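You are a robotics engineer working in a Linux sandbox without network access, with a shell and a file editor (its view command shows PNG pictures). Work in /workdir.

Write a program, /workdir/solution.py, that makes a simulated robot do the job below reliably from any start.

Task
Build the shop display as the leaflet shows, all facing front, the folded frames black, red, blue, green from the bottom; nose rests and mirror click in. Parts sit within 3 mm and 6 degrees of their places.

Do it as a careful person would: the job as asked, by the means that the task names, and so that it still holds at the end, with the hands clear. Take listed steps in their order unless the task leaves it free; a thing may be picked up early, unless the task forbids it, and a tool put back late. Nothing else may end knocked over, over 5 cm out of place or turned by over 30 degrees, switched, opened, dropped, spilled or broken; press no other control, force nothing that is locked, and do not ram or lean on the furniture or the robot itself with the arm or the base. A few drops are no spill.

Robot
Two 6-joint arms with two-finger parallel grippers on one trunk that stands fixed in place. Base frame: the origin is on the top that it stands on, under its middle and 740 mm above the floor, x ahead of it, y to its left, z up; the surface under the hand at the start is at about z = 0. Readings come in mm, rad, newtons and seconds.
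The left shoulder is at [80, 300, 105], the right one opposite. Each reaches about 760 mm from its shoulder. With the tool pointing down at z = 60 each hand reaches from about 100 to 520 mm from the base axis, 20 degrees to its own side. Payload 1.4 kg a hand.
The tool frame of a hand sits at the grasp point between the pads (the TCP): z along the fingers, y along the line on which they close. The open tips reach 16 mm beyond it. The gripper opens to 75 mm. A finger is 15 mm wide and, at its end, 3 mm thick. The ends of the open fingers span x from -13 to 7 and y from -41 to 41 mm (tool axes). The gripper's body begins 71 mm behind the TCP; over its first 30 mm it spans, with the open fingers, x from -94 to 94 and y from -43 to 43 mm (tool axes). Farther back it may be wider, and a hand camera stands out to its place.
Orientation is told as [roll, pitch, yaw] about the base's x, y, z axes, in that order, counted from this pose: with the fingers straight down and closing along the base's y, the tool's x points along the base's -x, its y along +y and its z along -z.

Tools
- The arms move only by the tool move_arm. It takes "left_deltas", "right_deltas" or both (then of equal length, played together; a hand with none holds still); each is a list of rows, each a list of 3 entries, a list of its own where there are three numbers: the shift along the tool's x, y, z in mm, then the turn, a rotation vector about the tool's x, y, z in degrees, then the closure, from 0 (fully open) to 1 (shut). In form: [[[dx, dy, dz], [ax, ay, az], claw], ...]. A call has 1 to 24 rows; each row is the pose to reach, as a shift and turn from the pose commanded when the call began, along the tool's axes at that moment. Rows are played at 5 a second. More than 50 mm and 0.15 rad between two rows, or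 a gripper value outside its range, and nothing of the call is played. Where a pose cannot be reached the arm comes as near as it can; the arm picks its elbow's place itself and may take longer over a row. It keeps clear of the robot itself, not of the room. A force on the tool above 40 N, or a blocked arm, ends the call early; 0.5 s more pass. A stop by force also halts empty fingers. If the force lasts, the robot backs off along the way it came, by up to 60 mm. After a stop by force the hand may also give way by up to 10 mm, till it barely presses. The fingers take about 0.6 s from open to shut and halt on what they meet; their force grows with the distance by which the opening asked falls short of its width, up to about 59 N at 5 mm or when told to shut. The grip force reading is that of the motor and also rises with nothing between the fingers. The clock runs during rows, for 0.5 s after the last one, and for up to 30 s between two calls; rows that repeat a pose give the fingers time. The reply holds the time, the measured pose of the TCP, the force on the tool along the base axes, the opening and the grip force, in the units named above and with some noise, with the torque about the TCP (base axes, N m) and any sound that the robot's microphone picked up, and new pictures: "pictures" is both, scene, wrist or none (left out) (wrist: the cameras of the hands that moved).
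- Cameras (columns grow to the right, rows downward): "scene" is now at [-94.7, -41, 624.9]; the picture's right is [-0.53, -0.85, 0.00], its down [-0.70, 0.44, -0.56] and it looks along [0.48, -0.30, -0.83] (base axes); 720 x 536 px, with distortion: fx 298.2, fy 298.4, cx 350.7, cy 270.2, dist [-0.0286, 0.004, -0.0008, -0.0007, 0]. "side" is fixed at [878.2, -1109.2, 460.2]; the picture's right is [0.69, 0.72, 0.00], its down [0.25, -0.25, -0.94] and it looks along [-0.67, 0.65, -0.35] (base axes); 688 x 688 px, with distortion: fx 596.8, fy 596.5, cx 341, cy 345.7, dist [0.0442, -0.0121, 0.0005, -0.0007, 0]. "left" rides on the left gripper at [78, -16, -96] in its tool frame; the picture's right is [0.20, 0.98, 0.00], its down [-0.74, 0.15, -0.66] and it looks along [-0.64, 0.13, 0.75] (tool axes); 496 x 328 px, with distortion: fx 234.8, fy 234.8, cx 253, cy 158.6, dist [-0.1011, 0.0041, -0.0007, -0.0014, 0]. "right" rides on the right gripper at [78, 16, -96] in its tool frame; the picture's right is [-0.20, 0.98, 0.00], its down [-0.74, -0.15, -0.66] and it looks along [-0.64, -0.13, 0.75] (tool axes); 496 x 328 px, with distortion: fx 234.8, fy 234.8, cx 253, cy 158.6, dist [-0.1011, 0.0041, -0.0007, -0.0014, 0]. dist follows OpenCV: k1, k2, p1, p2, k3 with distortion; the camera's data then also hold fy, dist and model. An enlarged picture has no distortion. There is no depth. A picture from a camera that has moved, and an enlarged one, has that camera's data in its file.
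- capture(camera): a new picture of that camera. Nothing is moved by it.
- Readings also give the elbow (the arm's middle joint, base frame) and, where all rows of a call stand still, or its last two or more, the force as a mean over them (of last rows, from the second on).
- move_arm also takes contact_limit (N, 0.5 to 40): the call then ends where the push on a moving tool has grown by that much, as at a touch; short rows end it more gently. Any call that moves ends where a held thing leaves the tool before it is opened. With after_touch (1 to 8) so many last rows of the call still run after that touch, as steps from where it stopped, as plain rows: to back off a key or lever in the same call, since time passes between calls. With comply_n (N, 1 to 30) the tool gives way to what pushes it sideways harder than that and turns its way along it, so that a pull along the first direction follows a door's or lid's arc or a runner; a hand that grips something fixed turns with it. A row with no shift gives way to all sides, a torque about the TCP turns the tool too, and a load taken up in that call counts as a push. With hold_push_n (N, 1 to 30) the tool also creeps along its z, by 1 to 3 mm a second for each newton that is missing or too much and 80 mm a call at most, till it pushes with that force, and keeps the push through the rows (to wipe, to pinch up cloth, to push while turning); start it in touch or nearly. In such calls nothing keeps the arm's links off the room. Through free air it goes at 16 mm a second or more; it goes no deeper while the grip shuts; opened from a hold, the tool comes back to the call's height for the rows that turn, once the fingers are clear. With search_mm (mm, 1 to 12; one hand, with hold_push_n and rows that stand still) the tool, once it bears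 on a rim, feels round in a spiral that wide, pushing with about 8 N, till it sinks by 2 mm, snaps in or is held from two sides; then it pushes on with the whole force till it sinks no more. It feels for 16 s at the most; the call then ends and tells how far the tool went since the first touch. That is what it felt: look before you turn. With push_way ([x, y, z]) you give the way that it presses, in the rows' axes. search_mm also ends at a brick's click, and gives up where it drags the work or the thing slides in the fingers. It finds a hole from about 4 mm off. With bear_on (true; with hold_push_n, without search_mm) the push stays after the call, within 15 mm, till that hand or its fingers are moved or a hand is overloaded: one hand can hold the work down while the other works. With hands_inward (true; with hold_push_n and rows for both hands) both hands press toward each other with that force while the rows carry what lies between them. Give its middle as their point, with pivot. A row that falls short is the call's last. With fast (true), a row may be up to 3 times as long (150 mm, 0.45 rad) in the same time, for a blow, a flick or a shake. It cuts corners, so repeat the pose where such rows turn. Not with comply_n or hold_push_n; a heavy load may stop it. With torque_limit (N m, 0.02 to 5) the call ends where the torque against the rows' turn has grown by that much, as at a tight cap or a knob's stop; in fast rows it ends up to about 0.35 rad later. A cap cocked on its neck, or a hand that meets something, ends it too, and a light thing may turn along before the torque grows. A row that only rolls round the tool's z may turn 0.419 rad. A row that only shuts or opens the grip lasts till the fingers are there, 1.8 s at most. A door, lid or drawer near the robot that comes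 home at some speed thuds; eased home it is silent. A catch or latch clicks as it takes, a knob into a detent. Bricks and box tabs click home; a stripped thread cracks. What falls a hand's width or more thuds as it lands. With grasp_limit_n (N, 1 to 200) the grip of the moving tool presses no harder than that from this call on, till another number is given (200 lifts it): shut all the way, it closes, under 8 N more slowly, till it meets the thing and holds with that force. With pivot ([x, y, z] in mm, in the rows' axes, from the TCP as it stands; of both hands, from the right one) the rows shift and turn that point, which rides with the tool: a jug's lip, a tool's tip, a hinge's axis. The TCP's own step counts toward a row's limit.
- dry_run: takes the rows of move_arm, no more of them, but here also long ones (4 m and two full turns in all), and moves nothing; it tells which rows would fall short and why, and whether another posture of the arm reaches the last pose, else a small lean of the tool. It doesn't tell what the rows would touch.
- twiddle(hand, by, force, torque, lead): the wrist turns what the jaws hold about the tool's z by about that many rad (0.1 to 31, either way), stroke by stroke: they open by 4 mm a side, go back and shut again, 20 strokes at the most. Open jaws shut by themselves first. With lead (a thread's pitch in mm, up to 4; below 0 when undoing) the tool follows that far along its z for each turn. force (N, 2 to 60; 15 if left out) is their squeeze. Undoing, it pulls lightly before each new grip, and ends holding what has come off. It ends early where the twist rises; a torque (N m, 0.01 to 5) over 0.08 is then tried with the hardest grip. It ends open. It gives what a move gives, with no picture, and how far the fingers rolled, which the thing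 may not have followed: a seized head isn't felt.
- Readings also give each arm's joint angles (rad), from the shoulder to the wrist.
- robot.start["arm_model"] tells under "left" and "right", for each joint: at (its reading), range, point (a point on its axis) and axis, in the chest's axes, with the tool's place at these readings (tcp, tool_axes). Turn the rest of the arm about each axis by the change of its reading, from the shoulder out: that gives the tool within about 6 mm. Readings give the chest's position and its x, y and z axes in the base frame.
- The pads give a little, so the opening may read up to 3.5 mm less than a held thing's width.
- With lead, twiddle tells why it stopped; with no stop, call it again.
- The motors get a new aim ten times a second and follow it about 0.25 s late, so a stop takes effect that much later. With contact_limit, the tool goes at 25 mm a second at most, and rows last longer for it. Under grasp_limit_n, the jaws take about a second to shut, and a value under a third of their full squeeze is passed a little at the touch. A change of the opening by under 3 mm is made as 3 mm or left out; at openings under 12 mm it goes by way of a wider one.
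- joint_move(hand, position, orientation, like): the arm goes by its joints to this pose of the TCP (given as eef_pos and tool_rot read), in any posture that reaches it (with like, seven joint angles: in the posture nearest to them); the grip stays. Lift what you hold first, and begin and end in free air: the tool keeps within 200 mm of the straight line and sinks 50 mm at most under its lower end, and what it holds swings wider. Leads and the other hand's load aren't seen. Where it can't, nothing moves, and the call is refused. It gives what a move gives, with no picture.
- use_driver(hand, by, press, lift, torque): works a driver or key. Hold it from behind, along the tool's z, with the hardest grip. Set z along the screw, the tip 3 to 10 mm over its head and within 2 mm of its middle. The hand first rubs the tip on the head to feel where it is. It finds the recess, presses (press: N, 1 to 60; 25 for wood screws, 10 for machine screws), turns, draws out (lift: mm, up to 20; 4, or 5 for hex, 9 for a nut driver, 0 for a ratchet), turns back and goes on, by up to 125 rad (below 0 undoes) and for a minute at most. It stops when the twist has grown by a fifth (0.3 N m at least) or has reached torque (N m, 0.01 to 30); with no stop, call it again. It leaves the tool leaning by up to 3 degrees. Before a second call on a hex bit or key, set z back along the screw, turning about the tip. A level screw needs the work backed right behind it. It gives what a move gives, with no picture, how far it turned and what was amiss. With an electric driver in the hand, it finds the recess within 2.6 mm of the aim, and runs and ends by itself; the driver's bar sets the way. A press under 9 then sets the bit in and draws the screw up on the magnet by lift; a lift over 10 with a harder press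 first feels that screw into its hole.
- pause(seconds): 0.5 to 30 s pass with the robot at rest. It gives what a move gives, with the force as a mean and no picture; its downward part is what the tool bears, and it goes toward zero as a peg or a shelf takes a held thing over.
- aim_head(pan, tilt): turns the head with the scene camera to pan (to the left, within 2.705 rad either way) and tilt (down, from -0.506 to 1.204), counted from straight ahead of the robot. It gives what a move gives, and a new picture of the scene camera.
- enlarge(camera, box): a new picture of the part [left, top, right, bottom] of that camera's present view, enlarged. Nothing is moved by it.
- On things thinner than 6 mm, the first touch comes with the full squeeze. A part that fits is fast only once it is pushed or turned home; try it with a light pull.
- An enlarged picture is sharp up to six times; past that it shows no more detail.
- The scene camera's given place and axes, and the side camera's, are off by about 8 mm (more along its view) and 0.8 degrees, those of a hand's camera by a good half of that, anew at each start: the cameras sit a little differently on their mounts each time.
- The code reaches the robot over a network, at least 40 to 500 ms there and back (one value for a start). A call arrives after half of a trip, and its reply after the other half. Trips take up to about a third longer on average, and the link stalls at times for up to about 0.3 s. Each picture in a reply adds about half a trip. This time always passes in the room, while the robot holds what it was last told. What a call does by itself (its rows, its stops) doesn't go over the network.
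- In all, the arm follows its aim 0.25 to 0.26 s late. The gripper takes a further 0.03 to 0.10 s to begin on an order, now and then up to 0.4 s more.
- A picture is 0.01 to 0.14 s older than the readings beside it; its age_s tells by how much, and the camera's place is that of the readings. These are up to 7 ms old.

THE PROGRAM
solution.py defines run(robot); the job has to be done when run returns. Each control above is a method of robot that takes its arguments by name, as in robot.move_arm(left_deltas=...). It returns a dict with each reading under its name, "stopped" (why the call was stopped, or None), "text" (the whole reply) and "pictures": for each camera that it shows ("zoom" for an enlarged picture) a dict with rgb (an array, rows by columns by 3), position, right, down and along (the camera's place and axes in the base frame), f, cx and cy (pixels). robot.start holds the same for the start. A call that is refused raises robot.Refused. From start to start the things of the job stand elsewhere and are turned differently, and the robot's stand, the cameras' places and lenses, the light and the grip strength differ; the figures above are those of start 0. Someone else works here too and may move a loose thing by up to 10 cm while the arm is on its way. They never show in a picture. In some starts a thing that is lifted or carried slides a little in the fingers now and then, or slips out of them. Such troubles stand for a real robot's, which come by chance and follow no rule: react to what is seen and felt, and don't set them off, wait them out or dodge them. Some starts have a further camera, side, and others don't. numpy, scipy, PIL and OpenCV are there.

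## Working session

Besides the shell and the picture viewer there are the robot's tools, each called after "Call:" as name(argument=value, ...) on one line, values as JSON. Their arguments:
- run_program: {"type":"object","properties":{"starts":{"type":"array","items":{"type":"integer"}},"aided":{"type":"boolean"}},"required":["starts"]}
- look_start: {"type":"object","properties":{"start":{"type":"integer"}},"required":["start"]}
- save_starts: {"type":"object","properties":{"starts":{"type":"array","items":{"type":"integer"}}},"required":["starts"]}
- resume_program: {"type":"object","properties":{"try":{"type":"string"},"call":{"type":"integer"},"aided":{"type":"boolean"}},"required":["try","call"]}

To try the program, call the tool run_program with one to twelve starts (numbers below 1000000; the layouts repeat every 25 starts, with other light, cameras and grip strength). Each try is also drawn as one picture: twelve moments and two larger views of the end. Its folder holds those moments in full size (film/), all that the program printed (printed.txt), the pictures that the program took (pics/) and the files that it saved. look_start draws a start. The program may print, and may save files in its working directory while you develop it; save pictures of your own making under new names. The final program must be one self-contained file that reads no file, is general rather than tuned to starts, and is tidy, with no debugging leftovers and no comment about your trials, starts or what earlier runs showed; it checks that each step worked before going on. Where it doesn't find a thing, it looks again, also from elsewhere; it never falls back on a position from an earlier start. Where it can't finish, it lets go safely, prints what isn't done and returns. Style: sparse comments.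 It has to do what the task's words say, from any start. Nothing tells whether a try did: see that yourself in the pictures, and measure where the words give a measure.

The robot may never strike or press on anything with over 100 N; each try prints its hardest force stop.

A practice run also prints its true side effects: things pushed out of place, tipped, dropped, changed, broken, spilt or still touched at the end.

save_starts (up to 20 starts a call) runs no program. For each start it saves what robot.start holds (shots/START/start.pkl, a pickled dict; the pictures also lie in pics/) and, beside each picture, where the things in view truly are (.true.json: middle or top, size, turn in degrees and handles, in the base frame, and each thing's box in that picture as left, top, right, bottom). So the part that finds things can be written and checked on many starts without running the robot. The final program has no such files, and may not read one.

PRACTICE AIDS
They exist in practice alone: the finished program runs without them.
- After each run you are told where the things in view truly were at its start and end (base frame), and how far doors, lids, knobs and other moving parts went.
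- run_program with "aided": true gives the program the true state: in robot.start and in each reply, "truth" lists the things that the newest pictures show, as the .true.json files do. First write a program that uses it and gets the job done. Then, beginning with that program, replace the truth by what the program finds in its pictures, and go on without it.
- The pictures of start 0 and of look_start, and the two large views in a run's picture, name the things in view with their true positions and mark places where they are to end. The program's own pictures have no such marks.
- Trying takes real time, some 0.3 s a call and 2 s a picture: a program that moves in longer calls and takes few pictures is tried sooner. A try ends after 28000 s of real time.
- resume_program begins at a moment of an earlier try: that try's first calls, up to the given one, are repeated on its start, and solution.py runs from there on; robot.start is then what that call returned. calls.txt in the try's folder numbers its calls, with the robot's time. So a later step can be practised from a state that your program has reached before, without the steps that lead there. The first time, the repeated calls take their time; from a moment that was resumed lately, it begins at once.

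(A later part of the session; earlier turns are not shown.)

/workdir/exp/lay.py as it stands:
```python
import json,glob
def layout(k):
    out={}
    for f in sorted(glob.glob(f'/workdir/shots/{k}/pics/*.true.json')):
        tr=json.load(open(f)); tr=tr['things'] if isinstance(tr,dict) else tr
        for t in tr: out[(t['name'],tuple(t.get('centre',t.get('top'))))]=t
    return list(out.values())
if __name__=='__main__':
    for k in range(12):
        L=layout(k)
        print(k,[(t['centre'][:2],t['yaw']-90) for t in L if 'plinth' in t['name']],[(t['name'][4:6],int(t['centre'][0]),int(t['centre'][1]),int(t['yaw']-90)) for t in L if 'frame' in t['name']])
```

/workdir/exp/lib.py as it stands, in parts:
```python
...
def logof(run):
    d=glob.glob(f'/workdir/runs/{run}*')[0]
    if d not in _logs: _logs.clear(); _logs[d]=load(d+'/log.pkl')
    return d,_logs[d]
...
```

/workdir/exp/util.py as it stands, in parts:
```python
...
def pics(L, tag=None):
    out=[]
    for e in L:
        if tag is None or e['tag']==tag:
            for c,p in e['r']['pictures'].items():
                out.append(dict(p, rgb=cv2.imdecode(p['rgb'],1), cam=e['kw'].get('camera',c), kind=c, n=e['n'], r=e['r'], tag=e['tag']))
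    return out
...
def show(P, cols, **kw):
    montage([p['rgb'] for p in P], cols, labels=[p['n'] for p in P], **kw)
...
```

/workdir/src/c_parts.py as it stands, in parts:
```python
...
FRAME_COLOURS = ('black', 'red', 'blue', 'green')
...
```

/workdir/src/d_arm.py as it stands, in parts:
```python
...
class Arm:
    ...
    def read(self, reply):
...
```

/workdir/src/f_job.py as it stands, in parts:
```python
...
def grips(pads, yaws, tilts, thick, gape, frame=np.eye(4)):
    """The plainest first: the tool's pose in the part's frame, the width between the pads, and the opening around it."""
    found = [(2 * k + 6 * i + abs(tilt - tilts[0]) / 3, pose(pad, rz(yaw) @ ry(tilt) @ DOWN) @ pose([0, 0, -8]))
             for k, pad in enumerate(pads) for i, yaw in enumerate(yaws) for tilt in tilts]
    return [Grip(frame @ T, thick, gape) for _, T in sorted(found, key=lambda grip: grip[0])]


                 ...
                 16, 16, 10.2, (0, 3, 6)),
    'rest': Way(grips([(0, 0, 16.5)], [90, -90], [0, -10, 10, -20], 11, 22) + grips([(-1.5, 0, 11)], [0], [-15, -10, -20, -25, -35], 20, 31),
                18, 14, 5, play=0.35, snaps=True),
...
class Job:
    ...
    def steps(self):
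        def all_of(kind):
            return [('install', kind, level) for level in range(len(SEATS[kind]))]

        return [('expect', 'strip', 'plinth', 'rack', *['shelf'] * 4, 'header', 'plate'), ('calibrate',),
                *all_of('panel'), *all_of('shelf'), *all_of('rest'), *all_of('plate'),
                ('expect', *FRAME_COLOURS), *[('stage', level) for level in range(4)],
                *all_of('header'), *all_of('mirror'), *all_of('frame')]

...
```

```bash
cd /workdir && cat src/a_kin.py src/c_parts.py
```

```text
import contextlib
import itertools
import math
from collections import Counter, namedtuple

import numpy as np
import cv2
from scipy.spatial.transform import Rotation

UP = np.array([0, 0, 1.0])
DOWN = np.diag([-1.0, 1.0, -1.0])
MOVING = [0, 1, 3, 4, 5, 6]
REFERENCE = np.array([0, 0, math.pi / 2, 0, math.pi / 2, 0])


def unit(v):
    v = np.asarray(v, float)
    return v / np.linalg.norm(v)


def rot(v):
    return cv2.Rodrigues(np.asarray(v, float).reshape(3))[0]


def rotvec(R):
    return Rotation.from_matrix(R).as_rotvec()


def rx(deg):
    return rot([math.radians(deg), 0, 0])


def ry(deg):
    return rot([0, math.radians(deg), 0])


def rz(deg):
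    return rot([0, 0, math.radians(deg)])


def pose(p=(0, 0, 0), R=None):
    T = np.eye(4)
    T[:3, 3] = p
    if R is not None:
        T[:3, :3] = R
    return T


def inv(T):
    return pose(-T[:3, :3].T @ T[:3, 3], T[:3, :3].T)


def apply(T, p):
    return np.asarray(p, float) @ T[:3, :3].T + T[:3, 3]


def ortho(R):
    u, _, v = np.linalg.svd(R)
    return u @ v


def gap(A, B):
    """Shift and turn that lead from pose A to pose B, in their common frame."""
    return np.r_[B[:3, 3] - A[:3, 3], rotvec(B[:3, :3] @ A[:3, :3].T)]


def nudge(T, d):
    return pose(T[:3, 3] + d[:3], rot(d[3:]) @ T[:3, :3])


def heading(T):
    return math.degrees(math.atan2(T[1, 0] - T[0, 1], T[0, 0] + T[1, 1]))


class Chain:
    """Kinematics of one arm."""

    def __init__(self, model, chest):
        self.at = np.array(model['at'])[MOVING]
        low, high = np.array(model['range'])[MOVING].T
        self.low, self.high = np.maximum(low, [-2, -1.3, 0.55, -1, 0.65, -3]), np.minimum(high, [2, 2, 2.55, 2, 2.5, 3])
        self.point = np.array(model['point'])[MOVING] + chest
        self.axis = np.array([unit(model['axis'][i]) for i in MOVING])
        self.tool = pose(np.array(model['tcp']) + chest, ortho(np.array(model['tool_axes']).T))

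    def links(self, q):
        """How each link has moved from where it lies at the model's own readings."""
        T, links = np.eye(4), []
        for p, a, d in zip(self.point, self.axis, q - self.at):
            R = rot(a * d)
            T = T @ pose(p - R @ p, R)
            links.append(T)
        return np.array(links)

    def frames(self, q):
        links = self.links(q)
        turn = links[:, :3, :3]
        return links[5] @ self.tool, np.einsum('jab,jb->ja', turn, self.point) + links[:, :3, 3], np.einsum('jab,jb->ja', turn, self.axis)

    def fk(self, q):
        return self.frames(q)[0]

    def jacobian(self, q):
        T, points, axes = self.frames(q)
        return T, np.vstack([np.cross(axes, T[:3, 3] - points).T, axes.T])

    def ik(self, goal, q):
        """Joint angles nearest to the goal, and the miss in mm (a degree counts as one)."""
        weight = np.array([1, 1, 1, 57, 57, 57.0])
        q = np.array(q, float)
        for _ in range(30):
            T, J = self.jacobian(q)
            e = gap(T, goal) * weight
            J = J * weight[:, None]
            step = np.linalg.solve(J.T @ J + 20 * np.eye(6), J.T @ e)
            held = ((q <= self.low) & (step < 0)) | ((q >= self.high) & (step > 0))
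            if held.any():
                J[:, held] = 0
                step = np.linalg.solve(J.T @ J + 20 * np.eye(6), J.T @ e)
            size = np.abs(step).max()
            q = np.clip(q + step * min(1, 0.3 / max(size, 1e-9)), self.low, self.high)
            if size < 1e-5:
                break
        return q, float(np.linalg.norm(gap(self.fk(q), goal) * weight))

    def solve(self, goal):
        """Like ik, from an elbow-up posture that faces the goal."""
        wrist = apply(goal, [-44, 0, -170]) - self.point[0]
        turn = math.atan2(wrist[1], wrist[0]) * self.axis[0][2]
        q = np.array([turn, 0.4, 1.3, 1.0, 1.57, 0.0])
        T, _, axes = self.frames(q)
        q[5] = np.clip(rotvec(goal[:3, :3] @ T[:3, :3].T) @ axes[5], -2, 2)
        return self.ik(goal, q)

    def margin(self, q):
        return float(min((q - self.low).min(), (self.high - q).min()))


# ---------------------------------------------------------------- the parts (mm; x to the front, z up)

MIDDLE = -15.0
PANEL_Y = 83.0
RUN, RISE = 58.0, 30.0
SLAB = 5.5
REST_HOLES = (-75, -10, 55, 120)
FRAME_COLOURS = ('black', 'red', 'blue', 'green')


def around(c, size):
    return c - size / 2, c + size / 2


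def peg(x, length, width, z0, z1, paint, chamfer=1.5):
    """Upright peg from z0 to its chamfered end at z1."""
    span, neck = around(x, length) + around(0, width), z1 - math.copysign(chamfer, z1 - z0)
    return [block(*span, z0, neck, paint), block(*span, neck, z1, paint, 0, chamfer)]


def plinth_shape():
    holes = [around(x, 30.8) + around(MIDDLE + y, 8.8) for x in (-85, 75) for y in (-PANEL_Y, PANEL_Y)]
    holes += [around(132, 4.8) + around(MIDDLE, 90.8), around(-90, 8.6) + around(100, 8.6)]
    floor = block(-145, 145, -120, 120, -20, -12, Paint((40, 28, 22), WALNUT.side))
    return Shape(pierced(-145, 145, -120, 120, -12, 0, holes, WALNUT) + [floor], [block(-145, 145, -120, 120, -20, 0, WALNUT)])


def shelf_shape():
    holes = [around(2, 16.8) + around(y, 8.8) for y in (-PANEL_Y, PANEL_Y)] + [around(12, 6.6) + around(0, 8.6)]
    lips = [block(-22, -19, -96, 96, SLAB, 10.4, WHITE), block(19.2, 22, -96, 96, SLAB, 10.4, BRASS)]
    return Shape(pierced(-22, 22, -96, 96, 0, SLAB, holes, WHITE) + lips, [block(-22, 22, -96, 96, 0, SLAB, WHITE)] + lips)


def panel_shape():
    solids = [block(-127, -105, -4, 4, 0, 139, BEECH)]
    for k in range(4):
        top = 16 + k * RISE
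        solids += [block(69 - k * RUN, 127 - k * RUN, -4, 4, 0, top, BEECH)] + peg(107.1 - k * RUN, 16, 8, top, top + 10.2, BEECH, 1.4)
    for s in (-1, 1):
        outline = [(-116 + s * x, z) for x, z in ((11, 139), (2.4, 139), (2.4, 160), (3.5, 161), (11, 161))]
        solids.append(prism(outline, 1, -4, 4, BEECH))
    return Shape(solids + peg(-73.5, 30, 8, 0, -12, BEECH) + peg(86.5, 30, 8, 0, -12, BEECH))


def rest_shape():
    half = [(10.5, 0), (9.5, 9), (5.6, 14.9), (2, 18)]
    return Shape([prism(half + [(-y, z) for y, z in half[::-1]], 0, -5.5, 5.5, BRASS)] + peg(0, 6, 8, 0, -5, BRASS, 1))


MIRROR_DISC = pose([-9.35, 0, 159.2], ry(-14))


def mirror_shape():
    c, n = MIRROR_DISC[:3, 3], MIRROR_DISC[:3, 0]
    stand = [rod([0, 0, 0], [0, 0, 5.8], 8.65, BRASS, 16), rod([0, 0, 0], [0, 0, 128], 3.8, BRASS, 12)]
    disc = [rod(c - 3.65 * n, c + 3.65 * n, (21, 34.8), BRASS, 24, (0, 0, 1)), rod(c, c + 3.8 * n, (19, 32.8), UNKNOWN, 12, (0, 0, 1))]
    return Shape(stand + disc + peg(0, 8, 8, 0, -10, BRASS))


def board_shape(width, height, face):
    y = width / 2
    return Shape([block(-2, 2, -y, y, 0, height, WHITE), block(1, 2.05, 2 - y, y - 2, 2, height - 2, Paint(face, face))])


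def holder_shape(length, width, height):
    return Shape([block(*around(0, length), *around(0, width), 0, height, WHITE)])


def strip_shape():
    holes = [around(x, 6.6) + around(0, 8.6) for x in REST_HOLES] + [around(-140, 8.6) + around(0, 8.6)]
    floor = block(-158, 158, -22, 22, 0, 3, Paint((70, 70, 66), WHITE.side))
    return Shape(pierced(-158, 158, -22, 22, 3, 13.3, holes, WHITE) + [floor], [block(-158, 158, -22, 22, 0, 13.3, WHITE)])


def frame_shape(half_width, half_height, squareness, bridge, top, side):
    """Folded spectacles; the origin lies under the bridge."""
    paint = Paint(top, side, creases=False)
    t = (np.arange(16) + 0.5) * math.pi / 8
    y, z = (np.sign(v) * np.abs(v) ** (2 / squareness) for v in (np.cos(t), np.sin(t)))
    y, z = 34.6 + half_width * y, 1.95 + half_height * (1 + z)
    inner, outer = 35.6 - half_width, 32.6 + half_width
    solids = tube([(0, -inner, bridge - 2), (1, -3, bridge), (1, 3, bridge), (0, inner, bridge - 2)], (1.95, 2.3), paint)
    for s, fold in ((1, 8), (-1, 0)):
        hinge, along = np.array([-9.65, s * 66.1, 31.7]), rz(fold) @ [0, -s, 0] * [-1, 1, 1]
        solids += tube(np.c_[-y ** 2 / 910, s * y, z], (1.95, 2.3), paint, closed=True)
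        solids += tube([(-4, s * outer, 31.7), (-5, s * 66.5, 31.7), hinge], (2, 2.2), paint, (0, 0, 1))
        solids += tube([hinge + d * along - [0, 0, drop] for d, drop in ((0, 0), (82, 0), (98, 7.2), (121, 29.6))], (2.6, 1.7), paint)
    halves = [(3.3, 13), (-2, 69), (-12, 69), (-19, 13)], [(3.3, -13), (-23, -13), (-28.5, -55), (-12, -69), (-2, -69)]
    return Shape(solids, [prism(half, 2, 0, 2 * half_height + 4, paint) for half in halves] + [block(-23, 3.3, -13, 13, 19, 36, paint)])


SHAPES = {
    'plinth': plinth_shape(), 'shelf': shelf_shape(), 'panel': panel_shape(), 'rest': rest_shape(), 'mirror': mirror_shape(),
    'header': board_shape(200, 70, (25, 35, 60)), 'plate': board_shape(90, 36, (75, 25, 22)),
    'rack': holder_shape(239, 88.6, 15.3), 'strip': strip_shape(),
    'header holder': holder_shape(28, 220, 13.3), 'plate holder': holder_shape(28, 120, 13.3),
    'black': frame_shape(25.7, 19.1, 3.9, 30.4, (55, 48, 45), (25, 22, 20)),
    'red': frame_shape(26.1, 17.5, 2.75, 28, (185, 35, 28), (100, 20, 15)),
    'blue': frame_shape(24.7, 21, 2.1, 33, (50, 62, 150), (20, 25, 85)),
    'green': frame_shape(25.7, 19.1, 3.9, 30.4, (45, 112, 55), (18, 55, 28)),
}

KITS = {
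    'plinth': [('plinth', 0, 0, 20)],
    'rack': [('rack', 0, 0, 0), ('panel', -2, 28, 16), ('panel', -2, -28, 16)],
    'strip': [('strip', 0, 0, 0), ('mirror', -140, 0, 13.3)] + [('rest', x, 0, 13.3) for x in REST_HOLES],
    'header': [('header holder', 0, 0, 0), ('header', 0, 0, 3)],
    'plate': [('plate holder', 0, 0, 0), ('plate', 0, 0, 3)],
}


# ---------------------------------------------------------------- the robot's own body

def finger_shape(s):
    """In the tool's axes, with the pad at y = 0."""
    cuts = ((16, -5.2, 6, 0.15, 3), (0.5, -17.6, 7, 0, 4.95), (-14.6, -30.8, 8.3, 0.85, 6.7), (-50, -63, 9.2, 2.75, 20.8))
    rings = [[(back, s * a, z), (front, s * a, z), (front, s * b, z), (back, s * b, z)] for z, back, front, a, b in cuts]
    root = block(-100, 9.3, *sorted((s * 2, s * 25)), -66, -50, UNKNOWN)
    heel = prism([(-50, -32), (-100, -47), (-100, -50), (-50, -50)], 1, *sorted((s * 2, s * 12)), UNKNOWN)
    return Shape([Solid(a, b, FINGER) for a, b in zip(rings, rings[1:])] + [root, heel])


def hand_shape(s):
    return Shape([block(-98, 11, -43, 43, -82, -64, UNKNOWN), block(-98, -70, -15, 15, -106, -82, UNKNOWN),
                  rod([-44, 0, -82], [-44, 0, -190], 30, UNKNOWN, 8), rod([-20, 0, -122], [80, s * 16, -118], 5, UNKNOWN, 4),
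                  rod([80, s * 16.4, -100], [96, s * 19.6, -119], 13, UNKNOWN, 4, (0, 1, 0))])


def link_shapes(base):
    """Shapes that ride on the first four joints, as they lie with the arm at REFERENCE."""
    def limb(*rods):
        return Shape([rod(base + p, base + q, r, UNKNOWN, 8) for p, q, r in rods])
    return [limb(([0, 0, 0], [0, 0, 70], 40), ([20, -45, 105], [20, 45, 105], 42)),
            limb(([20, 0, 105], [20, 0, 369], 34), ([20, -42, 369], [20, 42, 369], 40)),
            limb(([20, 0, 369], [50, 0, 440], 40), ([30, 0, 429], [265, 0, 429], 33)),
            limb(([265, -42, 429], [265, 42, 429], 40), ([339, 0, 460], [339, 0, 535], 38), ([265, 0, 440], [339, 0, 490], 30))]
```

```bash
cd /workdir && sed -n 172,185p src/d_arm.py; sed -n 292,310p src/d_arm.py; cat exp/lib.py; cat exp/p1.py; ls runs | tail -8; du -sh runs; df -h /workdir | tail -1
```

```text
    def lead(self, sign):
        """The like, as last felt here, for joints that turn with these signs."""
        return sign * np.where(sign > 0, *self.drag)

    def follow(self, path):
        """Runs through the postures, each joint commanded ahead by its friction, and ends at ease."""
        lead = np.tanh(np.diff(path, axis=0, prepend=[self.q]) / 4e-4) * [self.friction(q) for q in path]
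        self.play(np.vstack([path + lead, path[-1] + lead[-1], path[-1]]) + self.sag)
        self.drag = np.tile(self.friction(self.q), (2, 1))
        if (np.abs(path[-1] - self.q) > self.drag[0] + 0.02).any():
            self.aim = None

    def slide(self, goal, step=3):
        """Goes along a line to the goal; joints that hardly have to turn stay where friction holds them."""
        load = self.load and (self.load.shape, self.load.T)
        outline = self.outline(q, max(self.opening, self.width), load)
        return min(1.6 * distance(outline[:2], obstacles, ROOM + 3), distance(outline[2:], obstacles, ROOM + 18), 2 * self.slack(q))

    def route(self, goal, obstacles, room):
        """Corners of a way to the goal with that much room, but for its ends: two trees grown till they meet."""
        def span(a, b):
            return np.linalg.norm((a - b) * LEVERS, axis=-1)

        def reach(a, b):
            """The farthest posture toward b that is come to freely."""
            done, length = 0, span(a, b)
            while done < length:
                q = a + (b - a) * done / length
                spare = self.room(q, obstacles) - min([room] + [there - 0.7 + 0.06 * span(q, end) for end, there in ends])
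                if spare < 0:
                    return a + (b - a) * max(done - 20, 0) / length
                done += 7 + spare
            return b
from util import *
import glob as _g
for _f in sorted(_g.glob('/workdir/src/[a-z]_*.py')): exec(compile(open(_f).read(),_f,'exec'))
_s=open('/workdir/exp/vis.py').read(); exec(_s[_s.index('def rectify'):])
class Still:
    class Refused(Exception): pass
    def __init__(s,k): s.start=pickle.load(open(f'/workdir/shots/{k}/start.pkl','rb'))
class Rep:
    def __init__(s,L): s.start=dict(L[0]['r'],pictures={p['kind']:p for p in pics(L[:1])})
def at(rig,L,n):
    r=[e['r'] for e in L if e['n']<=n and 'right_eef_pos' in e['r']][-1]
    for a in rig.arms: a.read(r)
def why(arm,q,width,load=None,but=()):
    rig=arm.rig; names=['upper','fore','wrist','hand','f1','f2','load']
    B=[b for b in rig.bodies() if b not in but and b not in arm.links and arm.hand not in b.line()]
    O=[(b.name,b.placed()) for b in B]+[('pole',(POLE,np.eye(4))),('behind',(BEHIND,np.eye(4)))]
    out=[]
    for n,p in zip(names,arm.outline(q,width,load)):
        d0=distance([p],[],30); out.append((d0,n,'bench'))
        out+=[(d,n,m) for m,o in O for d in [distance([p],[o],30)] if d<d0]
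    return 'm%.2f(J%d) '%(arm.chain.margin(q),1+np.minimum(q-arm.chain.low,arm.chain.high-q).argmin())+' '.join('%s-%s:%.1f'%(n,m,d) for d,n,m in sorted(out)[:4] if d<22)
_s=open('/workdir/exp/dev.py').read(); LOG={}
exec(_s[_s.index('class Logged'):_s.index('import json')]); exec(_s[_s.index('class Saver'):_s.index('def run(')])
def ckpt(run,name='end'):
    return Loader(open(glob.glob(f'/workdir/runs/{run}*/{name}*.pkl')[0],'rb')).load()[0]

_logs={}
def logof(run):
    d=glob.glob(f'/workdir/runs/{run}*')[0]
    if d not in _logs: _logs.clear(); _logs[d]=load(d+'/log.pkl')
    return d,_logs[d]
def state(run,n):
    """rig, views, shown as they were before the look that ended with call n"""
    d,L=logof(run)
    rig,views,shown=Loader(open(f'{d}/state_{n:04d}.pkl','rb')).load()
    for v in views:
        v.rgb=pics([e for e in L if e['n']==v.n and e['r']['pictures']])[0]['rgb']; v.smooth=cv2.GaussianBlur(v.rgb.astype(np.float32),(0,0),0.8)
    return rig,views,shown
def states(run): return sorted(int(f[-8:-4]) for f in glob.glob(logof(run)[0]+'/state_*.pkl'))
def drawn(fit,views,h=480):
    ims=[]
    for v in views:
        im=v.rgb.copy()
        for m in fit.marks:
            if m.view is v:
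                for p,g in zip(v.project(apply(m.body.world(),m.local()))[0],getattr(m,'good',[1]*len(m.edge))):
                    cv2.circle(im,tuple(np.round(p*16).astype(int).tolist()),12,(0,255,255) if g else (255,0,255),-1,cv2.LINE_AA,4)
        ims.append(cv2.resize(im,(int(im.shape[1]*h/im.shape[0]),h),interpolation=cv2.INTER_CUBIC))
    return np.hstack(ims)
def told(fit): return ' '.join('%s:%d,%d/%d'%(b.name[:6],100*fit.firmness(b),100*fit.share(b),fit.laid(b)) for b in fit.support if fit.laid(b)>10)
from lib import *
from lay import layout
import time,sys
def world(k,upto=0):
    Rig.learn=lambda *a:None
    job=Job(Still(k))
    def add(kind,T):
        root=Node(kind,None,T)
        B=[Node(name,SHAPES[name],pose(pl),root) for name,*pl in KITS.get(kind,[(kind,0,0,0)])]; job.things+=B
        if kind not in KITS: B[0].T,B[0].parent=T,None
        return B
    for n,p in (('rack',[285,-530,0]),('plate',[115,-685,0]),('header',[115,-65,0]),('strip',[280,95,0])): add(n,pose(p))
    sq=['black','green']
    for t in layout(k):
        T=pose(t['centre'][:2]+[0],rz(t['yaw']-90)); n=t['name']
        if 'plinth' in n: add('plinth',T)
        if 'shelf' in n: add('shelf',T)
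        if 'frame' in n: add('red' if 'oval' in n else 'blue' if 'round' in n else sq.pop(0),T@pose([4.3,0,0]))
    return job
def desc(g):
    G=g.T; pad=apply(G,[0,0,8]); yaw=round(math.degrees(math.atan2(-G[0,1],G[1,1])))
    return '(%d,%d,%d)w%dt%d'%(*pad.round(),yaw,round(math.degrees(rotvec(rz(-yaw)@G[:3,:3]@DOWN)[1])))
_t=Arm.travel
def tr(a,q):
    a.goal=q; t=time.time()
    try: _t(a,q)
    except Trouble as e:
        print('\n   !!',e)
        for p in (a.q,q): print('       ',p,why(a,p,a.width,a.load and (a.load.shape,a.load.T)))
        a.follow([q])
    if time.time()-t>3: print('[%.0fs]'%(time.time()-t),end='')
Arm.travel=tr
def fo(a,p):
    a.hand.q=p[-1]; a.hand.correct(0); a.opening=a.width
    for finger, s in zip(a.fingers, (1, -1)): finger.T = pose([0, s * a.opening / 2, 0])
Arm.follow=fo
Arm.settle=lambda *a:None
SELF=[]
def selfd(a,q):
    links,T=a.hand.links(q); up=lambda P:[(s,pose([0,0,500])@T) for s,T in P]
    return distance(up(a.outline(q,a.width)[2:]),up([(l.shape,links[l.index]@l.home) for l in a.links[:2]]),60)
def sl(a,g,*k):
    a.follow([a.straight(g,5)[-1]]); d=a.slack(a.q)
    if a.q[2]>1.95: ALL.append((a.side,a.q,a.width,d))
    if d<14: SELF.append((a.side,a.q,a.width,d))
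Arm.slide=sl
Arm.trim=lambda a,g,*k,**kw:sl(a,g)
def dip(a,angle): a.follow([a.q+np.eye(6)[1]*angle])
Arm.dip=dip
def gr(a,w,f=None):
    a.width=w; a.opening=w or a.thick
    if not w: a.follow=lambda p:(fo(a,p),setattr(a,'opening',a.thick))
    else: a.__dict__.pop('follow',None)
Arm.grip=gr
Job.confirm=lambda *a:True
Job.press=lambda s,arm:s.clicked.add(arm.load)
def mr(s,arm,seat):
    base=s.plinth.parent; home, yaw = base.T[:3, 3].copy(), heading(base.T)
    if home[0] - home[1] + 4 * yaw > 630 and home[1] - 4 * yaw < -320: return
    shift = np.array([max(302 - home[0], 0), min(-343 - home[1], 0), 0]); hold=inv(base.T)@arm.hand.T
    goal = pose(home + shift * min(1, 37 / max(np.linalg.norm(shift), 1)), rz(2)); d=gap(base.T,goal); n=np.linalg.norm(d*GLIDE)
    base.T=nudge(base.T,d*max(0,1-6/n)); arm.slide(base.T@hold); print('DRAG',base.T[:2,3],'%.0f'%heading(base.T),end=' ')
Job.make_room=mr
Belief.reset=Belief.loosen=Belief.fade=lambda *a:None
Belief.doubt=lambda *a:0
Rig.look=lambda *a:type('F',(),{'firmness':lambda s,b:1})()
_g=Job.grasp
def g2(s,arm,part,grip): arm.thick=grip.thick; print(arm.side[0]+desc(grip),end=' '); return _g(s,arm,part,grip)
Job.grasp=g2
def say(s,*w):
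    if w[0]=='hover' and os.environ.get('ONLY'): print(s.right.q if s.right.load else s.left.q,end=' ')
    if w[0]=='closed' and os.environ.get('ONLY'): print(s.right.q,s.left.q,end=' ')
    if w[0]=='plan': print('|',w[1],'%.1f'%w[2],'x%d'%w[3][0],end=' ')
    if w[0]=='relay': print('RELAY %.1f x%d y%d w%d'%(w[1],*w[2][:2],w[3]),end=' ')
    if w[0]=='later': print('|',w[1],'later %.1f'%w[2],end=' ')
    if w[0]=='hover' and w[1]: print('L%d'%w[1],end=' ')
Job.say=say
ALL=[]
import os
def skip(job,s):
    if not os.environ.get('ONLY') or s[1] in os.environ['ONLY'].split(','): return False
    if s[0]=='install' and s[1]!='frame':
        p=job.loose(s[1])[0]; seat=job.seat(*s[1:]); p.parent,p.T=seat.parent,seat.T; job.fitted[s[1:]]=p
    return True
if __name__=='__main__':
  for k in sys.argv[1:]:
    k,*p=map(int,k.split(',')); job=world(k); t=time.time()
    if p: job.plinth.parent.T=pose([p[0],p[1],0],rz(p[2]))
    print(k,job.plinth.world()[:2,3],'%.0f'%heading(job.plinth.world()))
    for s in job.steps():
        try:
            if s[0] not in('expect','calibrate') and not skip(job,s): 
                SELF.clear(); getattr(job,s[0])(*s[1:])
                if SELF: m=min(SELF,key=lambda m:m[3]); print('SELF%.0f'%m[3],end=' ') if m[3]<6 else 0
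        except Trouble as e: print('\n   FAIL',s,e); break
    print('\n  %.0fs'%(time.time()-t),flush=True)
029_start34
030_start27
030_start34
031_start27
032_start28
032_start29
032_start52
032_start55
5.1G	runs
/dev/vda        252G  6.6G   75G   9% /
```

```bash
cd /workdir && ls runs/032_start55 | head -40; tail -60 runs/032_start55/say.txt | cut -c1-200
```

```text
calls.txt
ckpt_00_call0.pkl
ckpt_01_call0.pkl
ckpt_02_call18.pkl
ckpt_03_call56.pkl
ckpt_04_call154.pkl
ckpt_05_call191.pkl
ckpt_06_call233.pkl
ckpt_07_call273.pkl
ckpt_08_call307.pkl
ckpt_09_call354.pkl
ckpt_10_call398.pkl
ckpt_11_call441.pkl
ckpt_12_call530.pkl
ckpt_13_call584.pkl
ckpt_14_call584.pkl
end.pkl
film
film.png
log.pkl
look_0000.jpg
look_0007.jpg
look_0010.jpg
look_0015.jpg
look_0018.jpg
look_0024.jpg
look_0028.jpg
look_0036.jpg
look_0041.jpg
look_0047.jpg
look_0056.jpg
look_0061.jpg
look_0066.jpg
look_0074.jpg
look_0079.jpg
look_0084.jpg
look_0088.jpg
look_0091.jpg
look_0104.jpg
look_0107.jpg
436 lowered [0.1 0.3 1.3 | -0.1 -0.2 0.2] [1.7 0.7 3.3]
437 press 14 [ 292.27 -355.24  103.13] [ 0.1 -0.9  1.8] 
438 press 20 [ 291.96 -355.03  101.9 ] [0.  0.5 1.3] snap
441 seated rest [0.0 0.0 0.0 | 0.0 0.0 0.0] 1.00 snap
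441 == 11 install rest 3
441 plan rest 7.00 [342.2   93.76  13.53]
448   look 0.4s strip:86/702 rest:96/90
454   look 0.4s strip:88/620 rest:94/87
457 grasp rest [0.0 -0.0 0.6 | -0.6 0.4 0.5]
458 closed 0.00
460 trouble the fingers missed the rest
461 plan rest 7.00 [342.24  93.73  13.53]
467   look 0.3s strip:90/700 rest:92/89
474   look 0.4s strip:80/619 rest:98/90
477 grasp rest [0.6 -0.5 0.6 | -0.2 0.3 0.5]
478 closed 0.00
480 trouble the fingers missed the rest
481 plan rest 7.00 [342.29  93.73  13.52]
487   look 0.3s strip:82/710 rest:94/90
492   look 0.4s strip:84/634 rest:89/89
496 grasp rest [1.0 -0.1 -0.1 | -0.4 0.2 0.1]
497 closed 17.60
502   look 0.3s strip:85/641 rest:98/75
502 held [-1.0 -0.1 -6.4 | -0.3 1.8 0.1]
509   look 1.9s rest:91/30 rest:93/20 rest:68/43 rest:74/30 plinth:92/55 rack:68/38 panel:86/226 panel:76/181 shelf:73/163 shelf:86/171 shelf:96/240 shelf:96/751
515   look 1.9s rest:91/31 rest:93/16 rest:73/56 rest:81/27 plinth:92/49 rack:68/24 panel:88/209 panel:72/163 shelf:76/125 shelf:80/139 shelf:96/249 shelf:92/739
521 hover 0 [0. 0.] [0.0 -0.2 0.0 | 0.3 0.3 0.4] [0.38 0.35 0.37]
523 dipped [ 0.23 -0.33 -3.77] [-0.8  0.4  2.3]
524 lowered [0.4 0.2 1.3 | -0.2 -0.4 0.2] [ 1.4 -0.2  3.4]
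525 press 14 [ 234.58 -357.05  132.98] [-0.1 -0.3  2.3] 
526 press 20 [ 234.57 -357.1   133.05] [-0.1 -0.2  3.5] 
527 press 26 [ 234.65 -357.17  131.8 ] [ 0.3 -0.3  1.2] snap
530 seated rest [0.0 0.0 0.0 | 0.0 0.0 0.0] 1.00 snap
530 == 12 install plate 0
530 plan plate 7.00 [ 120.74 -687.23    2.94]
537   look 0.1s plate :71/242 plate:85/27
543   look 0.1s plate :69/179 plate:88/24
546 grasp plate [0.2 0.1 0.7 | 0.6 0.3 0.7]
547 closed 3.10
552   look 0.1s plate :62/149 plate:38/77
556   look 0.1s plate :62/149 plate:42/87
556 held [0.4 1.6 -5.9 | 3.9 -1.1 -0.5]
563   look 1.2s rest:94/44 rest:90/61 rest:78/35 plinth:82/200 panel:80/92 panel:57/86 shelf:84/697 shelf:87/476 shelf:62/198 shelf:57/81 plate:43/149
567   look 2.4s rest:94/45 rest:90/60 rest:78/35 plinth:81/187 panel:77/92 panel:62/86 shelf:85/700 shelf:87/485 shelf:62/198 shelf:57/81 plate:29/146
567 lost sight
573   look 1.3s rest:90/40 rest:87/64 rest:88/29 plinth:75/130 panel:83/100 panel:49/73 shelf:82/696 shelf:94/445 shelf:75/214 shelf:58/112 plate:45/110
575 hover 0 [0. 0.] [-0.2 0.4 0.1 | 0.8 -0.3 0.1] [0.39 0.44 0.46]
576 dipped [-0.14 -0.01 -2.37] [-2.4  0.1 -0.7]
577 lowered [0.2 -0.0 -0.2 | 0.2 0.0 -0.2] [ 2.6 -0.5  2.2]
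584   look 1.3s rest:93/38 rest:91/64 rest:88/28 plinth:58/244 panel:78/142 panel:62/66 shelf:87/633 shelf:93/419 shelf:63/230 shelf:58/126 plate:96/135 rack:56/12
584 seated plate [0.3 0.5 -0.5 | -0.0 -0.6 -0.1] 1.00 
584 == 13 expect black red blue green
584 == 14 stage 0
843 trouble could not find: blue, green
1168 trouble could not find: blue, green
1493 trouble could not find: blue, green
1820 trouble could not find: blue, green
2145 trouble could not find: blue, green
2470 trouble could not find: blue, green
2470 note GAVE UP
```

```bash
cd /workdir && python - <<'E'
import re
s=open('src/f_job.py').read()
s=s.replace("grips([(-1.5, 0, 11)], [0], [-15, -10, -20, -25, -35], 20, 31)","grips([(-1, 0, 11)], [0], [-25, -35], 20, 31)")
s=s.replace("""        return [('expect', 'strip', 'plinth', 'rack', *['shelf'] * 4, 'header', 'plate'), ('calibrate',),
                *all_of('panel'), *all_of('shelf'), *all_of('rest'), *all_of('plate'),
                ('expect', *FRAME_COLOURS), *[('stage', level) for level in range(4)],
""","""        return [('expect', 'strip', 'plinth', 'rack', *['shelf'] * 4, 'header', 'plate'), ('calibrate',),
                *all_of('panel'), *all_of('shelf'), *all_of('rest'), ('expect', *FRAME_COLOURS),
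                *all_of('plate'), *[('stage', level) for level in range(4)],
""")
open('src/f_job.py','w').write(s)
E
cd exp && (ONLY=rest,panel timeout 550 python p1.py 0 1 2 3 4 5 > ../tmp/p1a.txt 2>&1 & ONLY=rest,panel timeout 550 python p1.py 6 7 8 9 10 11 > ../tmp/p1b.txt 2>&1; wait); cat ../tmp/p1a.txt ../tmp/p1b.txt | sed -e 's/\[[^]]*\]//g' | cut -c1-500
```

```text
0  0
| panel 7.0 x283 r(22,0,32)w0t0    | panel 7.0 x283 r(22,0,32)w0t0    | rest 7.0 x270 r(0,0,16)w90t-10    | rest 7.0 x205 r(0,0,16)w90t0    | rest 6.2 x400 r(-1,0,11)w0t-25    | rest 4.3 x335 r(-1,0,11)w0t-25    
  5s
1  0
| panel 7.0 x283 r(22,0,32)w0t0    | panel 7.0 x283 r(22,0,32)w0t0    | rest 7.0 x270 r(0,0,16)w90t-10    | rest 7.0 x205 r(0,0,16)w90t0    | rest 6.2 x400 r(-1,0,11)w0t-25    | rest 5.7 x335 r(-1,0,11)w0t-25    
  5s
2  -4
| panel 7.0 x283 r(22,0,32)w0t0    | panel 7.0 x283 r(22,0,32)w0t0    DRAG  1 | rest 7.0 x270 r(0,0,16)w90t-10    | rest 7.0 x205 r(0,0,16)w90t0    | rest 5.7 x400 r(-1,0,11)w0t-25    | rest 5.0 x335 r(-1,0,11)w0t-25    
  7s
3  -3
| panel 7.0 x283 r(22,0,32)w0t0    | panel 7.0 x283 r(22,0,32)w0t0    | rest 7.0 x270 r(0,0,16)w90t-10    | rest 7.0 x205 r(0,0,16)w90t0    | rest 6.0 x400 r(-1,0,11)w0t-25    | rest 4.3 x335 r(-1,0,11)w0t-25    
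  6s
4  -3
| panel 7.0 x283 r(22,0,32)w0t0    | panel 7.0 x283 r(22,0,32)w0t0    DRAG  1 | rest 7.0 x270 r(0,0,16)w90t-10    | rest 7.0 x205 r(0,0,16)w90t0    | rest 6.0 x400 r(-1,0,11)w0t-25    | rest 5.0 x335 r(-1,0,11)w0t-25    
  6s
5  -5
| panel 7.0 x283 r(22,0,32)w0t0    | panel 7.0 x283 r(22,0,32)w0t0    DRAG  1 | rest 7.0 x270 r(0,0,16)w90t-10    | rest 7.0 x205 r(0,0,16)w90t0    | rest 5.7 x400 r(-1,0,11)w0t-25    | rest 5.0 x335 r(-1,0,11)w0t-25    
  6s
6  2
| panel 7.0 x283 r(22,0,32)w0t0    | panel 7.0 x283 r(22,0,32)w0t0    | rest 7.0 x270 r(0,0,16)w90t-10    | rest 7.0 x205 r(0,0,16)w90t0    | rest 5.7 x400 r(-1,0,11)w0t-25    | rest 4.3 x335 r(-1,0,11)w0t-25    
  6s
7  6
| panel 7.0 x283 r(22,0,32)w0t0    | panel 7.0 x283 r(22,0,32)w0t0    | rest 7.0 x270 r(0,0,16)w90t-10    | rest 7.0 x205 r(0,0,16)w90t0    | rest 3.8 x400 RELAY 7.0 x270 y95 w0 l(0,0,16)w-90t0    r(0,0,16)w90t-10    | rest 5.0 x335 r(-1,0,11)w0t-25    
  11s
8  -2
| panel 7.0 x283 r(22,0,32)w0t0    | panel 7.0 x283 r(22,0,32)w0t0    DRAG  1 | rest 7.0 x270 r(0,0,16)w90t-10    | rest 7.0 x205 r(0,0,16)w90t0    | rest 5.7 x400 r(-1,0,11)w0t-25    | rest 5.0 x335 r(-1,0,11)w0t-25    
  7s
9  -1
| panel 7.0 x283 r(22,0,32)w0t0    | panel 7.0 x283 r(22,0,32)w0t0    DRAG  2 | rest 7.0 x270 r(0,0,16)w90t-10    | rest 7.0 x205 r(0,0,16)w90t0    | rest 5.7 x400 r(-1,0,11)w0t-25    | rest 5.3 x335 r(-1,0,11)w0t-25    
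  7s
10  4
| panel 7.0 x283 r(22,0,32)w0t0    | panel 7.0 x283 r(22,0,32)w0t0    | rest 5.2 x270 r(0,0,16)w90t-20    | rest 7.0 x205 r(0,0,16)w90t0    | rest 4.7 x400 r(-1,0,11)w0t-25    | rest 4.7 x335 r(-1,0,11)w0t-25    
  11s
11  -1
| panel 7.0 x283 r(22,0,32)w0t0    | panel 7.0 x283 r(22,0,32)w0t0    DRAG  1 | rest 7.0 x270 r(0,0,16)w90t-10    | rest 7.0 x205 r(0,0,16)w90t0    | rest 6.0 x400 r(-1,0,11)w0t-25    | rest 5.7 x335 r(-1,0,11)w0t-25    
  7s
```

```bash
cd /workdir && for d in runs/02[4-9]* runs/03*; do echo -n "$d: "; awk '/== [0-9]+ /{step=$4" "$5" "$6} / press /{ if ($NF ~ /snap/) printf "%s:%s  ", step, $3; last=$3} ' $d/say.txt | sed 's/install //g'; echo; done; cat exp/sum.py
```

```text
runs/024_start0: 
runs/025_start0: 
runs/026_start0: 
runs/027_start0: mirror  :32  
runs/028_start26: rest 0 :26  rest 1 :38  rest 2 :38  rest 3 :20  mirror  :26  
runs/028_start27: rest 0 :26  rest 1 :26  rest 2 :26  
runs/028_start28: 
runs/028_start29: 
runs/028_start30: rest 0 :26  rest 1 :20  rest 3 :26  mirror  :32  
runs/029_start34: 
runs/030_start27: 
runs/030_start34: 
runs/031_start27: 
runs/032_start28: rest 0:20  rest 1:32  rest 2:38  rest 3:20  mirror 0:26  
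runs/032_start29: rest 0:26  rest 1:20  rest 2:14  
runs/032_start52: 
runs/032_start55: rest 0:32  rest 1:26  rest 2:20  rest 3:26  
import sys,glob,re
for pat in sys.argv[1:]:
  for d in sorted(glob.glob('/workdir/runs/%s*'%pat)):
    print('##',d.split('/')[-1]); out=''; L=open(d+'/say.txt').read().split('\n')
    for i,l in enumerate(L):
        w=l.split()
        if len(w)<2: continue
        nums=[float(x) for x in re.findall(r'-?\d+\.\d*',l)]
        if w[1]=='==': out+=('\n' if len(out.split('\n')[-1])>150 else ' ')+'[%s %s]'%(w[0],''.join(w[3:]).replace('install','')[:10])
        elif w[1]=='hover': out+='h'
        elif w[1]=='relay': out+=' R'
        elif w[1]=='lost': out+='?'
        elif w[1]=='haul': out+='D'
        elif w[1]=='press': out+='p'
        elif w[1]=='held' and (max(map(abs,nums[:3]))>3.5 or max(map(abs,nums[3:]))>3.5): out+=' held'+l[l.index('['):]
        elif w[1]=='seated':
            out+='S' if 'snap' in l else 's'
            if max(map(abs,nums[:3]))>1.6 or max(map(abs,nums[3:6]))>2.5 or nums[6]<0.45: out+=l[l.index('['):].replace(' ',',').replace(',|,','|')
            h=' '.join(w[11:]).replace('snap','')
            if h: out+='<'+h+'>'
        elif w[1]=='trouble': out+=' !%s %s! '%(w[0],' '.join(w[2:])[:70])
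        elif w[1]=='note': out+=' {%s %s} '%(w[0],' '.join(w[2:])[:90])
        elif w[1]=='Traceback':
            j=i+1
            while L[j].startswith(' '): j+=1
            out+='\n  FAIL %s '%w[0]+'>'.join(re.findall(r', in (\w+)','\n'.join(L[i:j]))[1:])+': '+L[j][:150].replace('<run_path>.','')
    print(out)
```

```bash
cd /workdir/exp && cat util.py | head -60; python - <<'E'
from lib import *
d,L=logof('032_start55')
for e in L:
    if 584<=e['n']<=640 and e['name']!='aims': print(e['n'],e['name'],{k:v for k,v in e['kw'].items() if 'deltas' not in k},list(e['r']['pictures']))
E
```

```text
import sys; sys.path.insert(0,'/workdir/src')
from a_kin import *
import pickle, glob
np.set_printoptions(precision=2, suppress=True, linewidth=200)
def load(run):
    path = glob.glob(f'/workdir/runs/{run:03d}_*/log.pkl')[0] if isinstance(run,int) else run
    out=[]
    with open(path,'rb') as f:
        while True:
            try: out.append(pickle.load(f))
            except (EOFError, pickle.UnpicklingError): break
    return out
def pics(L, tag=None):
    out=[]
    for e in L:
        if tag is None or e['tag']==tag:
            for c,p in e['r']['pictures'].items():
                out.append(dict(p, rgb=cv2.imdecode(p['rgb'],1), cam=e['kw'].get('camera',c), kind=c, n=e['n'], r=e['r'], tag=e['tag']))
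    return out
def montage(ims, cols, path='/workdir/tmp/m.png', labels=None, scale=1):
    ims=[cv2.resize(i,None,fx=scale,fy=scale,interpolation=cv2.INTER_AREA if scale<1 else cv2.INTER_CUBIC) if scale!=1 else i.copy() for i in ims]
    H=max(i.shape[0] for i in ims);W=max(i.shape[1] for i in ims)
    ims=[cv2.copyMakeBorder(i,0,H-i.shape[0],0,W-i.shape[1],0) for i in ims]
    if labels:
        for i,l in zip(ims,labels): cv2.putText(i,str(l),(4,14),0,0.45,(255,255,0),1)
    while len(ims)%cols: ims.append(np.zeros_like(ims[0]))
    cv2.imwrite(path,np.vstack([np.hstack(ims[k:k+cols]) for k in range(0,len(ims),cols)])[:,:,::-1])
def show(P, cols, **kw):
    montage([p['rgb'] for p in P], cols, labels=[p['n'] for p in P], **kw)
def scatter(series, xr, yr, w=330, h=260, title=''):
    im=np.full((h,w,3),255,np.uint8)
    X=lambda x:int((x-xr[0])/(xr[1]-xr[0])*(w-1)); Y=lambda y:int((yr[1]-y)/(yr[1]-yr[0])*(h-1))
    def ticks(r):
        s=10**np.floor(np.log10((r[1]-r[0])/3)); s=s*(5 if (r[1]-r[0])/s>20 else 2 if (r[1]-r[0])/s>10 else 1)
        return np.arange(np.ceil(r[0]/s)*s,r[1],s)
    for t in ticks(xr): cv2.line(im,(X(t),0),(X(t),h),(220,220,220) if t else (120,120,120),1); cv2.putText(im,'%g'%t,(X(t),h-3),0,0.3,(0,0,0))
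    for t in ticks(yr): cv2.line(im,(0,Y(t)),(w,Y(t)),(220,220,220) if t else (120,120,120),1); cv2.putText(im,'%g'%t,(0,Y(t)),0,0.3,(0,0,0))
    for (x,y),c in zip(series,[(255,0,0),(0,160,0),(0,0,255),(200,0,200),(0,170,170),(0,0,0)]):
        for a,b in zip(x,y): cv2.circle(im,(X(a),Y(b)),2,c,-1)
    cv2.putText(im,title,(30,12),0,0.4,(0,0,0))
    return im
584 enlarge {'camera': 'right', 'box': [132, 33, 365, 187]} ['zoom']
585 enlarge {'camera': 'scene', 'box': [302, 85, 648, 343]} ['zoom']
586 enlarge {'camera': 'scene', 'box': [167, 124, 571, 425]} ['zoom']
587 enlarge {'camera': 'scene', 'box': [0, 167, 489, 532]} ['zoom']
588 enlarge {'camera': 'scene', 'box': [422, 98, 602, 232]} ['zoom']
589 enlarge {'camera': 'scene', 'box': [409, 64, 589, 198]} ['zoom']
590 enlarge {'camera': 'scene', 'box': [425, 114, 605, 248]} ['zoom']
591 enlarge {'camera': 'scene', 'box': [438, 116, 618, 250]} ['zoom']
592 enlarge {'camera': 'scene', 'box': [449, 109, 629, 243]} ['zoom']
593 enlarge {'camera': 'scene', 'box': [418, 56, 598, 190]} ['zoom']
594 enlarge {'camera': 'scene', 'box': [439, 111, 619, 245]} ['zoom']
595 enlarge {'camera': 'scene', 'box': [409, 63, 589, 197]} ['zoom']
596 enlarge {'camera': 'scene', 'box': [433, 111, 613, 245]} ['zoom']
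597 enlarge {'camera': 'scene', 'box': [414, 61, 594, 195]} ['zoom']
598 enlarge {'camera': 'scene', 'box': [427, 116, 607, 250]} ['zoom']
599 enlarge {'camera': 'scene', 'box': [441, 116, 621, 250]} ['zoom']
600 enlarge {'camera': 'scene', 'box': [421, 56, 601, 190]} ['zoom']
601 enlarge {'camera': 'scene', 'box': [409, 63, 589, 197]} ['zoom']
602 enlarge {'camera': 'scene', 'box': [438, 109, 618, 243]} ['zoom']
603 enlarge {'camera': 'scene', 'box': [415, 58, 595, 192]} ['zoom']
604 enlarge {'camera': 'scene', 'box': [440, 114, 620, 248]} ['zoom']
605 enlarge {'camera': 'scene', 'box': [450, 107, 630, 241]} ['zoom']
606 enlarge {'camera': 'scene', 'box': [425, 113, 605, 247]} ['zoom']
607 move_arm {} []
608 pause {'seconds': 0.5} []
609 enlarge {'camera': 'right', 'box': [117, 0, 370, 167]} ['zoom']
610 enlarge {'camera': 'scene', 'box': [302, 85, 648, 343]} ['zoom']
611 enlarge {'camera': 'scene', 'box': [167, 124, 571, 425]} ['zoom']
612 enlarge {'camera': 'scene', 'box': [0, 167, 489, 532]} ['zoom']
613 enlarge {'camera': 'scene', 'box': [374, 62, 554, 196]} ['zoom']
614 enlarge {'camera': 'right', 'box': [83, 0, 312, 151]} ['zoom']
615 enlarge {'camera': 'right', 'box': [70, 15, 314, 177]} ['zoom']
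616 enlarge {'camera': 'right', 'box': [79, 17, 327, 181]} ['zoom']
617 enlarge {'camera': 'right', 'box': [206, 65, 407, 198]} ['zoom']
618 enlarge {'camera': 'right', 'box': [100, 0, 329, 151]} ['zoom']
619 enlarge {'camera': 'right', 'box': [68, 28, 286, 172]} ['zoom']
620 enlarge {'camera': 'right', 'box': [85, 0, 304, 144]} ['zoom']
621 enlarge {'camera': 'right', 'box': [102, 0, 327, 148]} ['zoom']
622 enlarge {'camera': 'right', 'box': [74, 21, 293, 166]} ['zoom']
623 enlarge {'camera': 'right', 'box': [82, 35, 305, 182]} ['zoom']
624 enlarge {'camera': 'right', 'box': [219, 101, 385, 211]} ['zoom']
625 enlarge {'camera': 'right', 'box': [209, 104, 369, 210]} ['zoom']
626 move_arm {} []
627 move_arm {} []
628 pause {'seconds': 0.5} []
629 enlarge {'camera': 'right', 'box': [115, 0, 359, 161]} ['zoom']
630 enlarge {'camera': 'scene', 'box': [302, 85, 648, 343]} ['zoom']
631 enlarge {'camera': 'scene', 'box': [167, 124, 571, 425]} ['zoom']
632 enlarge {'camera': 'scene', 'box': [0, 167, 489, 532]} ['zoom']
633 enlarge {'camera': 'scene', 'box': [409, 63, 589, 197]} ['zoom']
634 enlarge {'camera': 'scene', 'box': [427, 111, 607, 245]} ['zoom']
635 enlarge {'camera': 'scene', 'box': [442, 111, 622, 245]} ['zoom']
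636 enlarge {'camera': 'scene', 'box': [414, 61, 594, 195]} ['zoom']
637 enlarge {'camera': 'scene', 'box': [441, 116, 621, 250]} ['zoom']
638 enlarge {'camera': 'scene', 'box': [420, 125, 600, 259]} ['zoom']
639 enlarge {'camera': 'scene', 'box': [409, 63, 589, 197]} ['zoom']
640 enlarge {'camera': 'scene', 'box': [438, 109, 618, 243]} ['zoom']
```

```bash
cd /workdir/exp && python - <<'E'
from lib import *
d,L=logof('032_start55')
P=pics([e for e in L if e['n'] in (585,589,609,613,629,614)])
show(P,3,scale=0.8)
E
```

```text
(no output)
```

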